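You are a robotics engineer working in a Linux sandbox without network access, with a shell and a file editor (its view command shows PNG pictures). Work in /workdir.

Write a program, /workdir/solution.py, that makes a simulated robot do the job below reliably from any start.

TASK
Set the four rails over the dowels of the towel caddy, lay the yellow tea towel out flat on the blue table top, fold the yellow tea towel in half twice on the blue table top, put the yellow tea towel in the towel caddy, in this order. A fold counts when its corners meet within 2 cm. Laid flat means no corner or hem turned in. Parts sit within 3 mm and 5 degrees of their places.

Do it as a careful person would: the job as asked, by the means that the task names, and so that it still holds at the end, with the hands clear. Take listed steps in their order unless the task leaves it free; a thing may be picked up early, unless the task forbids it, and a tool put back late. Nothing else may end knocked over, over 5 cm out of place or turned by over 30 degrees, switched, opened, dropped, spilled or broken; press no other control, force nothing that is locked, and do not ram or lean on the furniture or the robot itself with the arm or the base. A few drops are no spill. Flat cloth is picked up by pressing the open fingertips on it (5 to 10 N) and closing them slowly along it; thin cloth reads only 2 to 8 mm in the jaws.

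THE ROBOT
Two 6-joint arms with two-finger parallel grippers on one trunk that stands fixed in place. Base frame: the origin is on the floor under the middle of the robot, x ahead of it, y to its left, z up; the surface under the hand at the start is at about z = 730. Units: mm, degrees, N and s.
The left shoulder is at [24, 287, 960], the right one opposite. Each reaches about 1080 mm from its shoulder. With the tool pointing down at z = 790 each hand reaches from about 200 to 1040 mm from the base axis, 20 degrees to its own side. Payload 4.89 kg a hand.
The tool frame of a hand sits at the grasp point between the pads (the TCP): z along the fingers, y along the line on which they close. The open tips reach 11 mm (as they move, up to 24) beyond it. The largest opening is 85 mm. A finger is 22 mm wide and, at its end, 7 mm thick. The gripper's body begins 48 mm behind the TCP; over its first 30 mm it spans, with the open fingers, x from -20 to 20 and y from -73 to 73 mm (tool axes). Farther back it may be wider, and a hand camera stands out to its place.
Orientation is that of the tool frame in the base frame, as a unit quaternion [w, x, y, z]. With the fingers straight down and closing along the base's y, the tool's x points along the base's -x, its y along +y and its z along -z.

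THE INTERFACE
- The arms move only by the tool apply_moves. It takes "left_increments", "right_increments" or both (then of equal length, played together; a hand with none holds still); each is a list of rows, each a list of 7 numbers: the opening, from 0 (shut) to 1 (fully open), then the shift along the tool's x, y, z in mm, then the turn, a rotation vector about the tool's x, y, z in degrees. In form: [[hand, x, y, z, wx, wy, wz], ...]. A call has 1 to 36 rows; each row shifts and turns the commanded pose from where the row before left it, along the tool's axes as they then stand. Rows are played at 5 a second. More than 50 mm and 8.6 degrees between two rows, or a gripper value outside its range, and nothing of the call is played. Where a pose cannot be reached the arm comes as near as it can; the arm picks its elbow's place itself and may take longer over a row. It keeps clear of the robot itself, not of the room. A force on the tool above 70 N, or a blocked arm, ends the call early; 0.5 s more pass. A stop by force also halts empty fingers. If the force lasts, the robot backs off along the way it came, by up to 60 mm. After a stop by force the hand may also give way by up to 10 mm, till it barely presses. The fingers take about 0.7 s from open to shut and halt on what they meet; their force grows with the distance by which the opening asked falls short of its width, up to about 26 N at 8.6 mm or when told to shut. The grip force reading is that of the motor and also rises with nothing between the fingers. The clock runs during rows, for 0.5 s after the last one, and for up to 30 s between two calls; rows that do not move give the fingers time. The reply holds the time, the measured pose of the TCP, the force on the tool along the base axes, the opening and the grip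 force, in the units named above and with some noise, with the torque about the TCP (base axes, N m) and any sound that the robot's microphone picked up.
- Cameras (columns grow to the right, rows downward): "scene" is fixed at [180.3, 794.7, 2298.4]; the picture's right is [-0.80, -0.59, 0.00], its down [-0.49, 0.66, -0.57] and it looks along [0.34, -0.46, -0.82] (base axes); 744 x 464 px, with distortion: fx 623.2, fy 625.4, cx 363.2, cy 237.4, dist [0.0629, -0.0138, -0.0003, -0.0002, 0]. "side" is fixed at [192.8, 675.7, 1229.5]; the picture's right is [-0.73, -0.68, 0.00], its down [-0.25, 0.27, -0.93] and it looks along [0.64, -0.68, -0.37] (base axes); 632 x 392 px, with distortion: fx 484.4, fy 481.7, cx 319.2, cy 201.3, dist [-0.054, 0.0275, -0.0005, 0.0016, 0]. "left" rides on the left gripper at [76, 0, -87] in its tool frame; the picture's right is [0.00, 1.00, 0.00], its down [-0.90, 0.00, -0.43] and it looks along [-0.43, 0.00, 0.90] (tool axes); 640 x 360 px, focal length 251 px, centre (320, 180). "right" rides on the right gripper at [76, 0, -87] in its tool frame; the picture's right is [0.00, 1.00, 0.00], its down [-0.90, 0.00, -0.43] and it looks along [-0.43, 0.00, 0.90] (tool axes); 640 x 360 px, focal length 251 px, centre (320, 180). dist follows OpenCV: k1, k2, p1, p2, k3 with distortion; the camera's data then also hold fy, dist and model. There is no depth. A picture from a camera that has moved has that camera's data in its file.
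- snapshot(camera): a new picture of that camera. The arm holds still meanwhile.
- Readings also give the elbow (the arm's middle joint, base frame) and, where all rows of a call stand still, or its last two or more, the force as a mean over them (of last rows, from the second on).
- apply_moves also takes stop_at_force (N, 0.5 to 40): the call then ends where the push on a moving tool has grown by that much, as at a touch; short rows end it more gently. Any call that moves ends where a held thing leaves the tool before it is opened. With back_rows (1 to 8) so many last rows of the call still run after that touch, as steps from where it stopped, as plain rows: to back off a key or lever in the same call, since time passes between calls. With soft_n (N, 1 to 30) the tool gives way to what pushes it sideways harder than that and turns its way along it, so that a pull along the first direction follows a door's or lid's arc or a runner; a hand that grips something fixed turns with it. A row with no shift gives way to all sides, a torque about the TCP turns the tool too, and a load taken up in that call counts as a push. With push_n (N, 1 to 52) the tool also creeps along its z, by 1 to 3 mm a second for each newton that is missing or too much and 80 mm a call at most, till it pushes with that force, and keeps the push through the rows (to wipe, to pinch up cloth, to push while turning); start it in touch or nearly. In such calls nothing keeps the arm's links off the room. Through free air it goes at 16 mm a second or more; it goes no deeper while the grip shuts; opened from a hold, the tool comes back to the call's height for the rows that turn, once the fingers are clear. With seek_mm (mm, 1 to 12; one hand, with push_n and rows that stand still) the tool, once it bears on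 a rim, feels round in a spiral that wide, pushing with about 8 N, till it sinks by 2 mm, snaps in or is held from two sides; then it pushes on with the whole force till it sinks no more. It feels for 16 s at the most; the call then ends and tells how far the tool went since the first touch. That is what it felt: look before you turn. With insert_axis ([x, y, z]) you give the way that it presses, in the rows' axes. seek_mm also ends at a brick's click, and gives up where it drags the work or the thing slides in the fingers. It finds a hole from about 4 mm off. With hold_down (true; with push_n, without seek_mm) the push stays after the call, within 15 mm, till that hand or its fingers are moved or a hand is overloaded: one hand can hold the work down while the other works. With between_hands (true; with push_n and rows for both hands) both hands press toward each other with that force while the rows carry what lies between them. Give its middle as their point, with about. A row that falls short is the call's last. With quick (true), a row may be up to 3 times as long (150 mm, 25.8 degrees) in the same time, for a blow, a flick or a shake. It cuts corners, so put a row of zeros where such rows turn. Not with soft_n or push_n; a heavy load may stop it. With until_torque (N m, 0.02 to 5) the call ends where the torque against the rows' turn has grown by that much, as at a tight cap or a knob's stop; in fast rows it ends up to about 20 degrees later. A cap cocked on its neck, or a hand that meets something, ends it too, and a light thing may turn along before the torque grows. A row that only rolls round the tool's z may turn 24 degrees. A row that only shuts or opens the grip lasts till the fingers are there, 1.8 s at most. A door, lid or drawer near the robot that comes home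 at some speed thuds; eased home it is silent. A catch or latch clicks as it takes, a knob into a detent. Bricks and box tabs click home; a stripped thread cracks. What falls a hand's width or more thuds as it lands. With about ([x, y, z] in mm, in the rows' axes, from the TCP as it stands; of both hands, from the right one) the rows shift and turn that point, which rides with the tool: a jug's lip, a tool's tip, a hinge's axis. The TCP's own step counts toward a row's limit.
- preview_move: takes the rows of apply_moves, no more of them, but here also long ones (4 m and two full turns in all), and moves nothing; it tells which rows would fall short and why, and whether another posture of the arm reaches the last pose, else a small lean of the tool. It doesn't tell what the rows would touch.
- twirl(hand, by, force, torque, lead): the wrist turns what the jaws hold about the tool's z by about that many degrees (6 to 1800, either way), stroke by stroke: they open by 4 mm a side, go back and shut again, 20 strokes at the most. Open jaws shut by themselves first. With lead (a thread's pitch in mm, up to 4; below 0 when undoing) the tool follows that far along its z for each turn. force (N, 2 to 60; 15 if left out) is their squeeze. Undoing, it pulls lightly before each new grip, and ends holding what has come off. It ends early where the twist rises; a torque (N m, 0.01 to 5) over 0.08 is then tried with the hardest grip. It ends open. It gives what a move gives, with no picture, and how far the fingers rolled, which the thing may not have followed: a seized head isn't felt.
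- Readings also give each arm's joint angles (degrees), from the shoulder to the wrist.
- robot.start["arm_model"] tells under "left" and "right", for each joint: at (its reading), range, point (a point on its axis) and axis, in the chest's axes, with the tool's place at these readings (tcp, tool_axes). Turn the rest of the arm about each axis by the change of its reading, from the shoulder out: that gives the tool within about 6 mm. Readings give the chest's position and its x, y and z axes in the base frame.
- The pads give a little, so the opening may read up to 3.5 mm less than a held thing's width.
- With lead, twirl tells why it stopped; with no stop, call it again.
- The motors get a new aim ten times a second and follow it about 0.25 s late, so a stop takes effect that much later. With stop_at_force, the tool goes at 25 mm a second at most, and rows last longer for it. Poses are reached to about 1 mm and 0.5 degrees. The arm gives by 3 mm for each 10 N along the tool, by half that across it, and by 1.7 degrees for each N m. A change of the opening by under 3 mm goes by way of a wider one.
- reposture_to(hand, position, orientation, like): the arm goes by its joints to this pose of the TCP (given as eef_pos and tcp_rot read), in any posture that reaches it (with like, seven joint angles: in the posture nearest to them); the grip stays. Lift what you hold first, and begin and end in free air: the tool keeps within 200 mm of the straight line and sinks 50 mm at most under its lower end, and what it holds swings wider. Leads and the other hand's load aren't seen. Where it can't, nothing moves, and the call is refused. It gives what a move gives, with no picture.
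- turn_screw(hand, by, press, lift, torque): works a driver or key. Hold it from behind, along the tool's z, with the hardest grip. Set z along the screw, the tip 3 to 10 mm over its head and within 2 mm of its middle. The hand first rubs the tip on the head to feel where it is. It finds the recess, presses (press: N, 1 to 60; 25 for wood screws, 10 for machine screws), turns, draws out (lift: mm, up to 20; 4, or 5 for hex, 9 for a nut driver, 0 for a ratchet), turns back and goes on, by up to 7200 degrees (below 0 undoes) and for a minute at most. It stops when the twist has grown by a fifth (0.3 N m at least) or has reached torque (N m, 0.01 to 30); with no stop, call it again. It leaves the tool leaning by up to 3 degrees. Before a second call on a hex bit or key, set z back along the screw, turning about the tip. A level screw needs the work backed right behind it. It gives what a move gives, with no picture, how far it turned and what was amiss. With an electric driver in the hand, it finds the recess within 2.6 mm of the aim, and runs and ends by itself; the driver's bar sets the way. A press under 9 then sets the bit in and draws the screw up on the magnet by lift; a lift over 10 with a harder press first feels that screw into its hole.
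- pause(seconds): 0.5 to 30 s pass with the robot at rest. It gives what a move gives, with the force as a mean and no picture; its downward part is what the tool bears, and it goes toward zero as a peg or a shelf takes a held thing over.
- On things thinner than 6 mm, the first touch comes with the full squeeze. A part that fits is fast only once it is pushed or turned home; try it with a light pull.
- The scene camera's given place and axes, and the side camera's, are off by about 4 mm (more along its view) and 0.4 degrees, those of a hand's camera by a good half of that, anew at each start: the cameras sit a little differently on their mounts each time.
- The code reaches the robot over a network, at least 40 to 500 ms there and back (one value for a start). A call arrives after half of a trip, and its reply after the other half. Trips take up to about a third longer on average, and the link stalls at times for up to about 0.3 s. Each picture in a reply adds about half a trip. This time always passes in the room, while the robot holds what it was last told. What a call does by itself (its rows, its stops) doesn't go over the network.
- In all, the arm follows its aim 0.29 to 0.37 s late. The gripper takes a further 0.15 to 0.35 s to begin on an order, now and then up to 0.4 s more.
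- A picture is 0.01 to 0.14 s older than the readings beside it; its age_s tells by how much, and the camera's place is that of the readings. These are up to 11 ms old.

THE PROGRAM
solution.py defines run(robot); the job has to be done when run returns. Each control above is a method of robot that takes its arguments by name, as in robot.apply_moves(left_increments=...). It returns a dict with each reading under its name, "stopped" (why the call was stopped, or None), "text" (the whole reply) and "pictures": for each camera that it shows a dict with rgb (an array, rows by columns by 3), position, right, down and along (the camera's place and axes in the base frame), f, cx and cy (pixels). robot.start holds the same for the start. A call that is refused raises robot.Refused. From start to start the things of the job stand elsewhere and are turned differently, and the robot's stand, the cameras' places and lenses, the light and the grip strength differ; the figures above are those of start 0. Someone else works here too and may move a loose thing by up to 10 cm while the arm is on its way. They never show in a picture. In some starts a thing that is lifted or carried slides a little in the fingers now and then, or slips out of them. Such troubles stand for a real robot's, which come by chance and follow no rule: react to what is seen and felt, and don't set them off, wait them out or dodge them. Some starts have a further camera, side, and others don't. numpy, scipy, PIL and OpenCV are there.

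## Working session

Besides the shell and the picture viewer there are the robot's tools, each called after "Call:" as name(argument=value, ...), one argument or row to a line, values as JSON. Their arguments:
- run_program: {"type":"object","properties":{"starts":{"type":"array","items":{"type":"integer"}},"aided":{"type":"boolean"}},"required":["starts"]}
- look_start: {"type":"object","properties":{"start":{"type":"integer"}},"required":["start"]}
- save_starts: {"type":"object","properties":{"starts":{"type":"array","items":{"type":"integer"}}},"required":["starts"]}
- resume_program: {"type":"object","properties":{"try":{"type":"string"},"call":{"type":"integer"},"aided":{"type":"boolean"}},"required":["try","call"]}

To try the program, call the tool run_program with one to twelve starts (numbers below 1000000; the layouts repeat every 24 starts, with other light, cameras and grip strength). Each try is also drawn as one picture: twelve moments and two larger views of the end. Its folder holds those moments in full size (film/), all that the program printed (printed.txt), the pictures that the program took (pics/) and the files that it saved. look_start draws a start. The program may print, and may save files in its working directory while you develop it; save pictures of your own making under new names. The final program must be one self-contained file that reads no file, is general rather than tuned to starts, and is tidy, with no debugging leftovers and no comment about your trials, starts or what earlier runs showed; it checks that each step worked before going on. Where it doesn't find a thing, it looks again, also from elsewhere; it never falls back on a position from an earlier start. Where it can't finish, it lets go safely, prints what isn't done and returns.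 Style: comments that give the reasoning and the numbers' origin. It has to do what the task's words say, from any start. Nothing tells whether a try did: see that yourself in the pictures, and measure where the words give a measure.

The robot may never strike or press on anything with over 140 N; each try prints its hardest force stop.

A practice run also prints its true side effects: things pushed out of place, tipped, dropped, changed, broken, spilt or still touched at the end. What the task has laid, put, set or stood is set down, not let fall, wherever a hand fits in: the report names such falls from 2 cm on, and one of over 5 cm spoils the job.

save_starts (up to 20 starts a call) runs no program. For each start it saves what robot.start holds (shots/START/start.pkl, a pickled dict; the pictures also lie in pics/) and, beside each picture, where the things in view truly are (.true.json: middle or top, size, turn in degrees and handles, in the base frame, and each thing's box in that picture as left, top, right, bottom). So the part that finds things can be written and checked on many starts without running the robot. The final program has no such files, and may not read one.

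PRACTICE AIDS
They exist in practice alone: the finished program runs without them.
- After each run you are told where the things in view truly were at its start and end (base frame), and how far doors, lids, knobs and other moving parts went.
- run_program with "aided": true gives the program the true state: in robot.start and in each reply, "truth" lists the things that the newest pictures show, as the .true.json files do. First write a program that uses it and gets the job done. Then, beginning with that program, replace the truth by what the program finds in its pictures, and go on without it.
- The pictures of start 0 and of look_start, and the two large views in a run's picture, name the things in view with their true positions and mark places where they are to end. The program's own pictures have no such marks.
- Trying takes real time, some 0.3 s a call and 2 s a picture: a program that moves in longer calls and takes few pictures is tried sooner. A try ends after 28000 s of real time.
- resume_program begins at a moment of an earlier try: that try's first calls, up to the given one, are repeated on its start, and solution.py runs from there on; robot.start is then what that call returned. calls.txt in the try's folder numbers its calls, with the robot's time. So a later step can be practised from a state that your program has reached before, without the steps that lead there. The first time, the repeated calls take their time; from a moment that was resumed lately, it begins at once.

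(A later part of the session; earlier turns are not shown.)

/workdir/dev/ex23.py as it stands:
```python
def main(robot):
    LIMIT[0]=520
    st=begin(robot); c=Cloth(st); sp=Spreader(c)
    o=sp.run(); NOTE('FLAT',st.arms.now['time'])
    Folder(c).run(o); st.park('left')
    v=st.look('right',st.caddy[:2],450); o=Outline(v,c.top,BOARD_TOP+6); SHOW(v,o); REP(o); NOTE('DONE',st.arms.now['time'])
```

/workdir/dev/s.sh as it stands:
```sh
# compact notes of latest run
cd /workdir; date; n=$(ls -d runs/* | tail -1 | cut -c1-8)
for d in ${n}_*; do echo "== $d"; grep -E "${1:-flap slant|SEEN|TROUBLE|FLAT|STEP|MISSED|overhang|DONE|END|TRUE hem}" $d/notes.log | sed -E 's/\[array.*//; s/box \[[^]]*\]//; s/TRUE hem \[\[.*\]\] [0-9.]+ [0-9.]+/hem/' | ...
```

Call:
run_program(
  starts=[0,1,2,3,6,11,14,15],
  aided=true,
)

```text
start 0: the program ran to its end; ended at 521 s after 200 calls; force stops 0; side effects: tc towel is still touched; picture: runs/044_start0/film.png
truly, at the start (base frame, mm): caddy rail middle [716.0, -274.0, 750.0], turned -1.0 degrees; caddy rail middle [779.0, -322.0, 750.0], turned -6.0 degrees; caddy rail middle [769.0, -376.0, 750.0], turned -2.0 degrees; caddy rail middle [830.0, -499.0, 750.0], turned -11.0 degrees; yellow tea towel middle [858.0, 268.0, 754.0], its own corners [[905.0, 352.0, 733.0], [953.0, 243.0, 733.0], [889.0, 237.0, 793.0], [831.0, 342.0, 754.0]], 21% lying open; blue table top top [860.0, 10.0, 730.0], turned -90.0 degrees; towel caddy top [785.0, -125.0, 742.0], turned -90.0 degrees; towel caddy middle [785.0, -125.0, 743.0], turned -90.0 degrees
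truly, at the end (base frame, mm): caddy rail middle [716.0, -274.0, 750.0], turned -1.0 degrees; caddy rail middle [779.0, -322.0, 750.0], turned -6.0 degrees; caddy rail middle [769.0, -376.0, 750.0], turned -2.0 degrees; caddy rail middle [830.0, -499.0, 750.0], turned -11.0 degrees; yellow tea towel middle [730.0, 179.0, 1043.0], its own corners [[782.0, 196.0, 769.0], [739.0, 243.0, 1002.0], [718.0, 182.0, 1299.0], [722.0, 222.0, 883.0]], 9% lying open; blue table top top [860.0, 10.0, 730.0], turned -90.0 degrees; towel caddy top [785.0, -125.0, 742.0], turned -90.0 degrees; towel caddy middle [785.0, -125.0, 743.0], turned -90.0 degrees

start 1: the program ran to its end; ended at 528 s after 222 calls; force stops 0; side effects: tc towel is still touched; picture: runs/044_start1/film.png
truly, at the start (base frame, mm): caddy rail middle [797.0, -193.0, 750.0], turned 0.0 degrees; caddy rail middle [757.0, -230.0, 750.0], turned -2.0 degrees; caddy rail middle [775.0, -413.0, 750.0], turned -39.0 degrees; caddy rail middle [794.0, -295.0, 750.0], turned -1.0 degrees; yellow tea towel middle [823.0, 409.0, 753.0], its own corners [[873.0, 494.0, 731.0], [917.0, 377.0, 732.0], [849.0, 350.0, 805.0], [769.0, 504.0, 731.0]], 23% lying open; blue table top top [860.0, 110.0, 730.0], turned -90.0 degrees; towel caddy top [785.0, -25.0, 742.0], turned -90.0 degrees; towel caddy middle [785.0, -25.0, 743.0], turned -90.0 degrees
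truly, at the end (base frame, mm): caddy rail middle [797.0, -193.0, 750.0], turned 0.0 degrees; caddy rail middle [757.0, -230.0, 750.0], turned -2.0 degrees; caddy rail middle [775.0, -413.0, 750.0], turned -39.0 degrees; caddy rail middle [794.0, -295.0, 750.0], turned -1.0 degrees; yellow tea towel middle [826.0, 374.0, 765.0], its own corners [[748.0, 248.0, 732.0], [869.0, 647.0, 781.0], [621.0, 507.0, 733.0], [845.0, 117.0, 758.0]], 48% lying open; blue table top top [860.0, 110.0, 730.0], turned -90.0 degrees; towel caddy top [785.0, -25.0, 742.0], turned -90.0 degrees; towel caddy middle [785.0, -25.0, 743.0], turned -90.0 degrees; caddy leaflet middle [1044.0, -80.0, 870.0], turned -90.0 degrees

start 2: the program ran to its end; ended at 524 s after 221 calls; force stops 0; side effects: tc towel is still touched; picture: runs/044_start2/film.png
truly, at the start (base frame, mm): caddy rail middle [828.0, -200.0, 750.0], turned -1.0 degrees; caddy rail middle [716.0, -438.0, 750.0], turned 167.0 degrees; caddy rail middle [762.0, -257.0, 750.0], turned -10.0 degrees; caddy rail middle [782.0, -336.0, 750.0], turned 168.0 degrees; yellow tea towel middle [746.0, 408.0, 753.0], its own corners [[792.0, 498.0, 731.0], [849.0, 373.0, 732.0], [791.0, 370.0, 792.0], [696.0, 488.0, 734.0]], 22% lying open; blue table top top [860.0, 110.0, 730.0], turned -90.0 degrees; towel caddy top [785.0, -25.0, 742.0], turned -90.0 degrees; towel caddy middle [785.0, -25.0, 743.0], turned -90.0 degrees
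truly, at the end (base frame, mm): caddy rail middle [828.0, -200.0, 750.0], turned -1.0 degrees; caddy rail middle [716.0, -438.0, 750.0], turned 167.0 degrees; caddy rail middle [762.0, -257.0, 750.0], turned -10.0 degrees; caddy rail middle [782.0, -336.0, 750.0], turned 168.0 degrees; yellow tea towel middle [756.0, 363.0, 1039.0], its own corners [[707.0, 266.0, 907.0], [748.0, 648.0, 1065.0], [778.0, 466.0, 831.0], [819.0, 68.0, 1073.0]], 23% lying open; blue table top top [860.0, 110.0, 730.0], turned -90.0 degrees; towel caddy top [785.0, -25.0, 742.0], turned -90.0 degrees; towel caddy middle [785.0, -25.0, 743.0], turned -90.0 degrees; caddy leaflet middle [1045.0, -59.0, 870.0], turned -89.0 degrees

start 3: the program ran to its end; ended at 522 s after 248 calls; force stops 0; side effects: none; picture: runs/044_start3/film.png
truly, at the start (base frame, mm): caddy rail middle [764.0, -191.0, 750.0], turned 4.0 degrees; caddy rail middle [722.0, -240.0, 750.0], turned 4.0 degrees; caddy rail middle [755.0, -308.0, 750.0], turned 2.0 degrees; caddy rail middle [826.0, -392.0, 750.0], turned 24.0 degrees; yellow tea towel middle [740.0, 403.0, 752.0], its own corners [[803.0, 478.0, 731.0], [820.0, 350.0, 732.0], [771.0, 357.0, 791.0], [727.0, 498.0, 736.0]], 21% lying open; blue table top top [860.0, 110.0, 730.0], turned -90.0 degrees; towel caddy top [785.0, -25.0, 742.0], turned -90.0 degrees; towel caddy middle [785.0, -25.0, 743.0], turned -90.0 degrees
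truly, at the end (base frame, mm): caddy rail middle [764.0, -191.0, 750.0], turned 4.0 degrees; caddy rail middle [722.0, -240.0, 750.0], turned 4.0 degrees; caddy rail middle [755.0, -308.0, 750.0], turned 2.0 degrees; caddy rail middle [826.0, -392.0, 750.0], turned 24.0 degrees; yellow tea towel middle [784.0, 398.0, 731.0], its own corners [[597.0, 161.0, 734.0], [637.0, 653.0, 731.0], [918.0, 634.0, 733.0], [884.0, 147.0, 735.0]], 89% lying open; blue table top top [860.0, 110.0, 730.0], turned -90.0 degrees; towel caddy top [785.0, -25.0, 742.0], turned -90.0 degrees; tea towel middle [350.0, -768.0, 915.0], its own corners [[191.0, -643.0, 913.0], [193.0, -648.0, 915.0], [199.0, -647.0, 916.0], [204.0, -648.0, 918.0]], 26% lying open
spreading: the other end of the long hem does not lie open 123

start 6: the program ran to its end; ended at 395 s after 163 calls; force stops 0; side effects: none; picture: runs/044_start6/film.png
truly, at the start (base frame, mm): caddy rail middle [724.0, -284.0, 750.0], turned 1.0 degrees; caddy rail middle [775.0, -337.0, 750.0], turned -6.0 degrees; caddy rail middle [831.0, -519.0, 750.0], turned -16.0 degrees; caddy rail middle [728.0, -422.0, 750.0], turned -179.0 degrees; yellow tea towel middle [826.0, 244.0, 753.0], its own corners [[912.0, 294.0, 731.0], [894.0, 168.0, 732.0], [830.0, 199.0, 795.0], [841.0, 345.0, 747.0]], 22% lying open; blue table top top [860.0, 10.0, 730.0], turned -90.0 degrees; towel caddy top [785.0, -125.0, 742.0], turned -90.0 degrees
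truly, at the end (base frame, mm): caddy rail middle [724.0, -284.0, 750.0], turned 1.0 degrees; caddy rail middle [775.0, -337.0, 750.0], turned -6.0 degrees; caddy rail middle [831.0, -519.0, 750.0], turned -16.0 degrees; caddy rail middle [728.0, -422.0, 750.0], turned -179.0 degrees; yellow tea towel middle [799.0, 264.0, 734.0], its own corners [[930.0, 465.0, 731.0], [604.0, 259.0, 731.0], [602.0, 263.0, 733.0], [924.0, 468.0, 733.0]], 47% lying open; blue table top top [860.0, 10.0, 730.0], turned -90.0 degrees; towel caddy top [785.0, -125.0, 742.0], turned -90.0 degrees
CRASH Trouble("the towel's corners do not meet") 163

start 11: the program ran to its end; ended at 435 s after 177 calls; force stops 0; side effects: none; picture: runs/044_start11/film.png
truly, at the start (base frame, mm): caddy rail middle [723.0, -421.0, 750.0], turned -7.0 degrees; caddy rail middle [873.0, -634.0, 750.0], turned 171.0 degrees; caddy rail middle [803.0, -486.0, 750.0], turned -1.0 degrees; caddy rail middle [881.0, -564.0, 750.0], turned 8.0 degrees; yellow tea towel middle [815.0, 99.0, 753.0], its own corners [[890.0, 170.0, 731.0], [897.0, 36.0, 732.0], [846.0, 59.0, 768.0], [785.0, 203.0, 731.0]], 25% lying open; blue table top top [860.0, -90.0, 730.0], turned -90.0 degrees; towel caddy top [785.0, -225.0, 742.0], turned -90.0 degrees; tea towel middle [350.0, -968.0, 915.0], its own corners [[192.0, -843.0, 913.0], [193.0, -848.0, 915.0], [200.0, -847.0, 916.0], [205.0, -847.0, 918.0]], 26% lying open
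truly, at the end (base frame, mm): caddy rail middle [723.0, -421.0, 750.0], turned -7.0 degrees; caddy rail middle [873.0, -634.0, 750.0], turned 171.0 degrees; caddy rail middle [803.0, -486.0, 750.0], turned -1.0 degrees; caddy rail middle [881.0, -564.0, 750.0], turned 8.0 degrees; yellow tea towel middle [730.0, 193.0, 736.0], its own corners [[745.0, 428.0, 731.0], [588.0, 98.0, 738.0], [584.0, 99.0, 738.0], [742.0, 428.0, 733.0]], 43% lying open; blue table top top [860.0, -90.0, 730.0], turned -90.0 degrees; towel caddy top [785.0, -225.0, 742.0], turned -90.0 degrees; towel caddy middle [785.0, -225.0, 743.0], turned -90.0 degrees
CRASH Trouble("the towel's corners do not meet") 177

start 14: the program ran to its end; ended at 473 s after 191 calls; force stops 0; side effects: none; picture: runs/044_start14/film.png
truly, at the start (base frame, mm): caddy rail middle [783.0, -230.0, 750.0], turned -3.0 degrees; caddy rail middle [821.0, -294.0, 750.0], turned 0.0 degrees; caddy rail middle [733.0, -340.0, 750.0], turned 2.0 degrees; caddy rail middle [899.0, -432.0, 750.0], turned 0.0 degrees; yellow tea towel middle [842.0, 313.0, 755.0], its own corners [[890.0, 410.0, 731.0], [937.0, 268.0, 734.0], [863.0, 299.0, 782.0], [744.0, 413.0, 731.0]], 22% lying open; blue table top top [860.0, 60.0, 730.0], turned -90.0 degrees; towel caddy top [785.0, -75.0, 742.0], turned -90.0 degrees; towel caddy middle [785.0, -75.0, 743.0], turned -90.0 degrees
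truly, at the end (base frame, mm): caddy rail middle [783.0, -230.0, 750.0], turned -3.0 degrees; caddy rail middle [821.0, -294.0, 750.0], turned 0.0 degrees; caddy rail middle [733.0, -340.0, 750.0], turned 2.0 degrees; caddy rail middle [899.0, -432.0, 750.0], turned 0.0 degrees; yellow tea towel middle [785.0, -86.0, 745.0], its own corners [[910.0, -158.0, 750.0], [915.0, -149.0, 747.0], [901.0, -157.0, 745.0], [917.0, -157.0, 751.0]], 26% lying open; blue table top top [860.0, 60.0, 730.0], turned -90.0 degrees; towel caddy top [785.0, -75.0, 742.0], turned -90.0 degrees; towel caddy middle [785.0, -75.0, 743.0], turned -90.0 degrees; caddy leaflet middle [1049.0, -117.0, 870.0], turned -89.0 degrees

start 15: the program ran to its end; ended at 521 s after 215 calls; force stops 0; side effects: tc towel is still touched; picture: runs/044_start15/film.png
truly, at the start (base frame, mm): caddy rail middle [765.0, -386.0, 750.0], turned -178.0 degrees; caddy rail middle [839.0, -451.0, 750.0], turned -1.0 degrees; caddy rail middle [811.0, -638.0, 750.0], turned -145.0 degrees; caddy rail middle [820.0, -512.0, 750.0], turned -11.0 degrees; yellow tea towel middle [818.0, 129.0, 754.0], its own corners [[893.0, 180.0, 731.0], [889.0, 58.0, 733.0], [843.0, 79.0, 790.0], [816.0, 227.0, 731.0]], 21% lying open; blue table top top [860.0, -90.0, 730.0], turned -90.0 degrees; towel caddy top [785.0, -225.0, 742.0], turned -90.0 degrees; tea towel middle [350.0, -968.0, 915.0], its own corners [[192.0, -843.0, 913.0], [193.0, -848.0, 915.0], [200.0, -847.0, 916.0], [205.0, -847.0, 918.0]], 26% lying open; top left unit drawer middle [270.0, -1056.0, 776.0], slid to 0.0 (shut 0.0, open 600.0)
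truly, at the end (base frame, mm): caddy rail middle [765.0, -386.0, 750.0], turned -178.0 degrees; caddy rail middle [839.0, -451.0, 750.0], turned -1.0 degrees; caddy rail middle [811.0, -638.0, 750.0], turned -145.0 degrees; caddy rail middle [820.0, -512.0, 750.0], turned -11.0 degrees; yellow tea towel middle [745.0, 90.0, 1085.0], its own corners [[690.0, 108.0, 1019.0], [792.0, 30.0, 813.0], [666.0, 105.0, 933.0], [717.0, 91.0, 1309.0]], 13% lying open; blue table top top [860.0, -90.0, 730.0], turned -90.0 degrees; towel caddy top [785.0, -225.0, 742.0], turned -90.0 degrees; towel caddy middle [785.0, -225.0, 743.0], turned -90.0 degrees; caddy leaflet middle [1049.0, -292.0, 870.0], turned -90.0 degrees
truly, parts that move: top left unit drawer slides from 0 (shut) to 600 (open) mm: 0 at the start, 0 to 0 on the way, 0 at the end
```

```bash
cd /workdir; sh dev/s.sh "CAL|top |flap slant|SEEN|TROUBLE|FLAT|MISSED|overhang|DONE|END|TRUE hem" 30 100
```

```text
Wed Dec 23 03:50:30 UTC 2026
== runs/044_start0
[16] CAL left [ 785.43 -124.17   -0.  ] [-1.43  2.46 -3.18  0.21 -0.16  0.15] [419 496 178 550] 1.0
[18] top 585 0 650
[20] SEEN  49.7 [231. 220.] area 0.22 slack 53.7 xmin 747 hem 156 7
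[58] flap slant 0.89 right [707. 178.] 470 13
[71] hem [315, 469, 295, 462]
[78] SEEN  86.6 [505. 337.] area 0.87 slack 34.8 xmin 569 hem 488 18
[87] SEEN  89.1 [506. 341.] area 0.89 slack 28.4 xmin 611 hem 488 11
[98] overhang 1 6 [1.9, 1.8] 
[106] SEEN  90.2 [499. 318.] area 0.87 slack 13.7 xmin 576 hem 495 14
[115] SEEN  87.8 [500. 365.] area 1.01 slack 16.6 xmin 585 hem 489 11
[124] SEEN  88.8 [501. 364.] area 1.01 slack 17.0 xmin 599 hem 483 8
[135] overhang 1 6 [1.9, 2.3] 
[143] SEEN  90.2 [502. 279.] area 0.76 slack 13.0 xmin 579 hem 495 11
[152] SEEN  88.9 [502. 329.] area 0.9 slack 18.7 xmin 615 hem 488 9
[163] overhang 1 6 [1.8, 2.1] 
[171] SEEN  89.8 [502. 318.] area 0.87 slack 14.6 xmin 578 hem 495 12
[180] SEEN  87.4 [501. 364.] area 1.01 slack 14.6 xmin 584 hem 494 10
[189] SEEN  90.0 [501. 364.] area 1.02 slack 11.7 xmin 600 hem 488 4
[200] END
== runs/044_start1
[16] CAL left [784.81 -24.81  -0.1 ] [ 1.92  0.1  -3.15  0.02  0.2  -0.14] [425 666 187 557] 1.0
[18] top 585 99 747
[20] SEEN  31.7 [241. 226.] area 0.24 slack 60.7 xmin 693 hem 133 22
[63] flap slant -0.86 left [649. 497.] 438 -14
[71] hem [246, 458, 309, 486]
[78] SEEN  98.0 [508. 317.] area 0.83 slack 22.3 xmin 579 hem 480 14
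[87] SEEN  91.5 [514. 310.] area 0.81 slack 27.1 xmin 643 hem 491 13
[98] overhang 1 6 [1.6, 2.2] 
[106] SEEN  94.4 [501. 322.] area 0.86 slack 40.0 xmin 579 hem 500 10
[115] SEEN  90.7 [502. 363.] area 1.01 slack 15.7 xmin 595 hem 485 4
[126] overhang 1 6 [2.1, 1.7] 
[134] SEEN  90.0 [496. 292.] area 0.8 slack 10.6 xmin 579 hem 494 10
[143] SEEN  85.1 [501. 362.] area 0.99 slack 32.1 xmin 567 hem 497 20
[152] SEEN  88.9 [500. 362.] area 1.0 slack 10.3 xmin 594 hem 491 5
[163] overhang 1 6 [3.3, 2.1] 
[171] SEEN  91.2 [499. 318.] area 0.87 slack 19.9 xmin 579 hem 498 11
[180] SEEN  86.0 [501. 362.] area 1.0 slack 26.4 xmin 571 hem 495 19
[189] SEEN  88.9 [502. 363.] area 1.01 slack 10.7 xmin 589 hem 491 6
[222] END
== runs/044_start11
[16] CAL left [ 784.77 -224.11   -0.02] [ 2.34 -0.87 -1.94  0.15 -0.29 -0.22] [464 352 175 544] 1.0
[18] top 585 -100 548
[20] SEEN  3.0 [248. 238.] area 0.25 slack 71.4 xmin 676 hem 130 18
[96] flap slant 0.77 right [706.  92.] 438 6
[109] hem [325, 492, 291, 457]
[116] SEEN  90.0 [507. 318.] area 0.87 slack 15.9 xmin 588 hem 495 5
[125] SEEN  90.0 [508. 318.] area 0.87 slack 18.8 xmin 639 hem 495 8
[136] overhang 1 6 [1.8, 2.2] 
[144] SEEN  91.6 [500. 316.] area 0.85 slack 21.4 xmin 577 hem 496 12
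[153] SEEN  91.1 [500. 362.] area 1.01 slack 11.1 xmin 592 hem 492 7
[153] FLAT 355.2
[168] SEEN  89.8 [498. 188.] area 0.51 slack 13.3 xmin 604 hem 494 11
[177] SEEN  64.6 [462. 190.] area 0.43 slack 70.6 xmin 589 hem 375 14
    ~~~~~~~~~~~~~^^^
  File "solution.py", line 1311, in run
    self.check(outline, size)
    ~~~~~~~~~~^^^^^^^^^^^^^^^
  File "solution.py", line 1328, in check
    raise Trouble("the towel's corners do not meet")
<run_path>.Trouble: the towel's corners do not meet
== runs/044_start14
[16] CAL left [784.26 -75.27   0.19] [-0.91  0.67 -3.86  0.15  0.05 -0.23] [432 519 293 552] 1.0
[18] top 584 49 697
[20] SEEN  6.1 [233. 223.] area 0.22 slack 48.6 xmin 727 hem 140 11
[57] flap slant -0.98 left [650. 423.] 417 -10
[65] hem [310, 442, 288, 438]
[71] SEEN  96.5 [497. 321.] area 0.82 slack 47.7 xmin 572 hem 488 20
[80] SEEN  91.9 [496. 319.] area 0.82 slack 47.4 xmin 634 hem 483 10
[91] overhang 1 6 [1.6, 1.9] 
[99] SEEN  90.4 [499. 297.] area 0.81 slack 12.5 xmin 577 hem 496 12
[108] SEEN  87.7 [499. 360.] area 1.0 slack 12.2 xmin 581 hem 486 9
[117] SEEN  89.6 [500. 361.] area 1.01 slack 10.9 xmin 599 hem 488 6
[117] FLAT 275.0
[132] SEEN  90.8 [499. 189.] area 0.51 slack 13.8 xmin 601 hem 489 10
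[142] SEEN  11.7 [497. 185.] area 0.5 slack 13.4 xmin 592 hem 169 2
[152] overhang 2 6 [3.2, 2.4] 
[162] SEEN  4.3 [253. 188.] area 0.26 slack 10.4 xmin 607 hem 173 2
[170] SEEN  178.0 [256. 188.] area 0.26 slack 9.7 xmin 608 hem 177 3
[180] overhang 4 6 [4.2, 4.4] 
[191] SEEN  6.1 [252. 183.] area 0.23 slack 33.4 xmin 650 hem 177 2
[191] DONE 472.2
== runs/044_start15
[16] CAL left [ 784.9  -224.43   -0.08] [ 1.56  1.32 -0.99  0.22 -0.07 -0.14] [459 348 171 538] 1.0
[18] top 585 -100 550
[20] SEEN  90.0 [230. 220.] area 0.22 slack 45.6 xmin 708 hem 151 16
[60] flap slant 0.95 right [672.  74.] 464 12
[73] hem [252, 437, 306, 408]
[80] SEEN  85.3 [496. 357.] area 0.92 slack 52.9 xmin 571 hem 474 9
[89] SEEN  85.0 [498. 361.] area 0.93 slack 57.0 xmin 603 hem 490 8
[100] overhang 1 6 [2.1, 2.1] 
[108] SEEN  90.2 [500. 314.] area 0.86 slack 12.6 xmin 579 hem 497 9
[117] SEEN  91.0 [498. 363.] area 1.01 slack 11.2 xmin 592 hem 488 7
[128] overhang 1 6 [1.6, 2.1] 
[136] SEEN  91.9 [499. 309.] area 0.85 slack 22.6 xmin 577 hem 496 12
[145] SEEN  90.8 [500. 363.] area 1.02 slack 7.6 xmin 592 hem 492 6
[156] overhang 1 6 [1.7, 2.1] 
[164] SEEN  92.1 [501. 314.] area 0.86 slack 25.3 xmin 577 hem 498 10
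[173] SEEN  90.7 [501. 363.] area 1.02 slack 8.7 xmin 597 hem 495 6
[215] END
== runs/044_start2
[16] CAL left [784.81 -25.35  -0.06] [ 0.16  0.6  -2.7   0.03 -0.22  0.1 ] [427 672 269 552] 1.0
[18] top 585 99 749
[20] SEEN  44.1 [229. 225.] area 0.22 slack 55.0 xmin 622 hem 139 14
[68] flap slant -0.93 left [666. 513.] 444 -16
[76] hem [322, 458, 294, 480]
[82] SEEN  91.6 [513. 311.] area 0.85 slack 17.3 xmin 580 hem 492 9
[91] SEEN  86.4 [513. 314.] area 0.85 slack 18.9 xmin 624 hem 491 10
[102] overhang 1 6 [1.8, 1.5] 
[110] SEEN  91.9 [501. 322.] area 0.87 slack 25.5 xmin 579 hem 496 11
[119] SEEN  87.7 [503. 359.] area 0.99 slack 17.9 xmin 577 hem 491 12
[128] SEEN  89.8 [504. 365.] area 1.01 slack 19.8 xmin 595 hem 489 8
[139] overhang 1 6 [2.5, 1.6] 
[147] SEEN  89.6 [499. 296.] area 0.81 slack 12.8 xmin 580 hem 495 9
[156] SEEN  83.6 [505. 363.] area 0.98 slack 51.0 xmin 570 hem 494 21
[165] SEEN  87.2 [503. 365.] area 1.01 slack 18.2 xmin 580 hem 494 10
[176] overhang 1 6 [1.7, 3.0] 
[184] SEEN  90.0 [514. 300.] area 0.79 slack 31.3 xmin 577 hem 498 12
[193] SEEN  89.7 [500. 362.] area 0.93 slack 47.4 xmin 592 hem 495 11
[221] END
== runs/044_start3
[16] CAL left [784.72 -25.01  -0.16] [-0.03  0.36  0.24  0.05 -0.25  0.3 ] [430 668 185 554] 1.0
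[18] top 583 99 749
[20] SEEN  129.1 [227. 223.] area 0.22 slack 50.4 xmin 625 hem 138 17
[123] flap slant -0.06 left [658. 347.] 313 -24
[123] TROUBLE the other end of the long hem does not lie open
[160] flap slant -0.79 left [718. 515.] 422 -21
[168] hem [315, 482, 292, 459]
[175] SEEN  91.3 [499. 324.] area 0.89 slack 17.5 xmin 575 hem 492 12
[184] SEEN  87.6 [498. 328.] area 0.89 slack 18.2 xmin 614 hem 485 10
[195] overhang 1 6 [2.0, 2.4] 
[203] SEEN  88.3 [498. 311.] area 0.84 slack 21.6 xmin 577 hem 495 9
[212] SEEN  84.4 [498. 358.] area 0.98 slack 38.6 xmin 571 hem 491 21
[221] SEEN  85.1 [500. 361.] area 0.99 slack 28.2 xmin 574 hem 488 19
[232] overhang 1 6 [1.9, 2.5] 
[240] SEEN  93.3 [496. 302.] area 0.77 slack 38.4 xmin 574 hem 492 9
[248] END
== runs/044_start6
[18] CAL left [ 784.47 -125.49    0.06] [-0.51  1.36  1.45  0.07 -0.05  0.02] [416 507 179 537] 1.0
[20] top 584 -1 649
[22] SEEN  86.5 [235. 227.] area 0.23 slack 53.2 xmin 707 hem 146 19
[59] flap slant -0.05 left [664. 354.] 395 -10
[67] hem [304, 402, 272, 461]
[74] SEEN  98.6 [498. 315.] area 0.83 slack 25.4 xmin 586 hem 488 13
[83] SEEN  93.3 [496. 310.] area 0.79 slack 27.8 xmin 635 hem 486 14
[94] overhang 1 6 [1.5, 1.8] 
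[102] SEEN  90.0 [495. 310.] area 0.85 slack 10.6 xmin 578 hem 493 9
[111] SEEN  90.2 [498. 363.] area 1.01 slack 12.3 xmin 593 hem 485 7
[122] overhang 1 6 [1.8, 1.9] 
[130] SEEN  93.6 [499. 326.] area 0.86 slack 40.3 xmin 578 hem 498 11
[139] SEEN  90.0 [498. 361.] area 1.02 slack 7.5 xmin 593 hem 491 3
[139] FLAT 321.3
[154] SEEN  89.6 [500. 185.] area 0.51 slack 7.2 xmin 610 hem 492 6
[163] SEEN  32.7 [482. 215.] area 0.46 slack 66.5 xmin 602 hem 175 2
    ~~~~~~~~~~~~~^^^
  File "solution.py", line 1311, in run
    self.check(outline, size)
    ~~~~~~~~~~^^^^^^^^^^^^^^^
  File "solution.py", line 1328, in check
    raise Trouble("the towel's corners do not meet")
<run_path>.Trouble: the towel's corners do not meet
```

```bash
cd /workdir; wc -l dev/p*.py dev/xlib.py dev/ex23.py; cat dev/p1_motion.py
```

```text
  179 dev/p1_motion.py
  248 dev/p2_vision.py
  317 dev/p3_rails.py
  131 dev/p4_outline.py
  415 dev/p5_towel.py
  108 dev/p6_fold.py
   92 dev/xlib.py
    6 dev/ex23.py
 1496 total
import collections
import contextlib
import copy
import itertools

import numpy as np
import cv2
from scipy import ndimage, optimize, spatial
from scipy.spatial.transform import Rotation

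HANDS = ("left", "right")
DOWN = np.diag([-1.0, 1.0, -1.0])      # fingers down, closing along the base's y
UP = np.array([0.0, 0.0, 1.0])
FULL_OPENING = 85.0
CAMERA = np.array([76.0, 0.0, -87.0])  # a hand camera's place in its tool frame


class Trouble(Exception):
    """A step did not work; the caller looks again and tries anew."""


class Slipped(Trouble):
    """What a hand held has left it."""


class Missed(Trouble):
    """A grip did not take, and nothing has been lifted."""


def unit(v):
    v = np.asarray(v, float)
    return v / np.linalg.norm(v)


def turn(axis, degrees):
    return Rotation.from_rotvec(unit(axis) * degrees, degrees=True).as_matrix()


def heading(v):
    return np.degrees(np.arctan2(v[1], v[0]))


def direction(degrees):
    return np.array([np.cos(np.radians(degrees)), np.sin(np.radians(degrees))])


def wrap(degrees, period=360.0):
    return (degrees + period / 2) % period - period / 2


def at(xy, z):
    return np.array([xy[0], xy[1], z], float)


def facing(yaw, tilt=0.0):
    """Tool down with its camera looking along `yaw`, then tipped that way about the closing line."""
    return turn(UP, yaw) @ turn([0, 1, 0], -tilt) @ DOWN


class Arms:
    """Absolute moves for both hands on top of the robot's relative rows."""

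    def __init__(self, robot):
        self.robot = robot
        self.now = dict(robot.start)
        self.aim = {h: self.pose(h) for h in HANDS}
        self.opening = {h: FULL_OPENING if self.width(h) > 20 else 0.0 for h in HANDS}
        self.base = {"left": np.array([60., 420, 960]), "right": np.array([60., -420, 960])}

    def pose(self, hand):
        w, x, y, z = self.now[hand + "_tcp_rot"]
        return np.array(self.now[hand + "_eef_pos"]), Rotation.from_quat([x, y, z, w]).as_matrix()

    def width(self, hand):
        return self.now[hand + "_grip_width"]

    def force(self, hand):
        return np.array(self.now[hand + "_contact_force"])

    def stretch(self, hand, p, R):
        """How far upper arm and forearm (817 mm together) must reach for this pose."""
        side = 1 if hand == "right" else -1
        wrist = np.asarray(p) - 242 * R[:, 2] - self.base[hand]
        plane = np.arctan2(wrist[1], wrist[0]) - side * np.arcsin(134 / np.hypot(*wrist[:2]))
        across = np.array([-np.sin(plane), np.cos(plane), 0])
        return np.linalg.norm(wrist - side * 134 * across - 100 * unit(np.cross(R[:, 2], across)))

    def lean(self, hand, p, R=DOWN, axis=None, limit=795):
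        """R, tipped outward (about `axis`, if given) just as far as reaching p calls for."""
        out = np.asarray(p) - self.base[hand]
        outward = np.array([out[1], -out[0], 0.0])
        axis = outward if axis is None else axis * np.sign(axis @ outward)
        choices = [turn(axis, t) @ R for t in range(0, 88, 3)]
        reach = np.array([self.stretch(hand, p, c) for c in choices])
        return choices[int(np.argmax(reach <= max(limit, reach.min())))]

    def send(self, rows, **options):
        reply = self.robot.apply_moves(**{h + "_increments": r for h, r in rows.items()}, **options)
        self.now.update(reply)
        return reply

    def rows(self, routes, step):
        rows = {h: [] for h in routes}
        state = {h: (*self.aim[h], self.opening[h]) for h in routes}
        for leg in zip(*routes.values()):
            legs, count = {}, 1
            for h, goal in zip(routes, leg):
                goal = list(goal) + [None] * (3 - len(goal))
                p, R, opening = (old if new is None else new for old, new in zip(state[h], goal))
                spin = Rotation.from_matrix(state[h][1].T @ R).as_rotvec(degrees=True)
                shift = np.asarray(p, float) - state[h][0]
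                legs[h] = (shift, spin, state[h][1], opening)
                count = max(count, int(np.ceil(np.linalg.norm(shift) / step)), int(np.ceil(np.linalg.norm(spin) / 8.4)))
                state[h] = (np.asarray(p, float), R, opening)
            for h, (shift, spin, R, opening) in legs.items():
                for _ in range(count):
                    rows[h].append([float(v) for v in (opening / FULL_OPENING, *(R.T @ shift / count), *(spin / count))])
                    R = R @ Rotation.from_rotvec(spin / count, degrees=True).as_matrix()
        return rows, state

    def follow(self, routes, step=48.0, rest=0, **options):
        """Play waypoints (position, orientation, opening; None keeps one) for one or both hands."""
        rows, goal = self.rows(routes, step)
        for h in rows:
            rows[h] += [[rows[h][-1][0]] + [0.0] * 6] * rest
            self.opening[h] = goal[h][2]
        for first in range(0, len(next(iter(rows.values()))), 36):
            reply = self.send({h: r[first:first + 36] for h, r in rows.items()}, **options)
            short = "out of reach" in reply["text"]
            if reply["stopped"] or short:
                break
        why = reply["stopped"] or ""
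        if "passed its limit" in why:
            self.now.update(self.robot.pause(seconds=1.0))          # the arm backs off after these readings
        for h in routes:
            astray = np.linalg.norm(self.pose(h)[0] - goal[h][0]) > 9
            self.aim[h] = self.pose(h) if astray or short or why or "push_n" in options else goal[h][:2]
            LOG(h, np.round(goal[h][0], 1), reply[h + "_eef_pos"], reply[h + "_contact_force"], reply[h + "_grip_width"], reply[h + "_grip_force"], reply["time"], N[0], (reply["stopped"] or "")[:70])
        if short:
            raise Trouble([line for line in reply["text"].split("\n") if "out of reach" in line][0])
        if "left the tool" in why:
            raise Slipped(why)
        if why and "as much as was asked" not in why:
            raise Trouble(why)
        return bool(why)

    def go(self, hand, p=None, R=None, opening=None, **options):
        return self.follow({hand: [(p, R, opening)]}, **options)

    def trim(self, hand, p, R, within=0.35):
        """The arm lands up to 3 mm off its aim; nudge it until the readings agree."""
        for _ in range(4):
            self.aim[hand] = q, Q = self.pose(hand)
            if np.linalg.norm((q - p)[:2]) < within and Rotation.from_matrix(Q.T @ R).magnitude() * 70 < within:
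                return
            self.go(hand, p, R)

    def rise(self, hand, z, **options):
        p = self.aim[hand][0]
        self.go(hand, at(p, max(p[2], z)), **options)

    def get_clear(self, hand, z):
        """Open and rise after trouble, whatever else is reported on the way."""
        for _ in range(3):
            with contextlib.suppress(Trouble):
                if self.opening[hand] < 25:
                    self.go(hand, opening=self.width(hand) + 25)
                p, R = self.aim[hand]
                if p[2] < z:
                    self.go(hand, at(p, z), self.lean(hand, at(p, z), R, limit=805))
                return

    def press(self, hand, force, rows=3, **options):
        """Push straight down with this force. Ending early is the normal outcome of a seek."""
        down = [float(v) for v in self.pose(hand)[1].T @ -UP]
        still = [[self.opening[hand] / FULL_OPENING] + [0.0] * 6] * rows
        reply = self.send({hand: still}, push_n=force, insert_axis=down, **options)
        self.aim[hand] = self.pose(hand)
        LOG(hand, "press", force, options, reply[hand + "_eef_pos"], reply[hand + "_contact_force"], reply["time"], (reply["stopped"] or "")[:80])
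```

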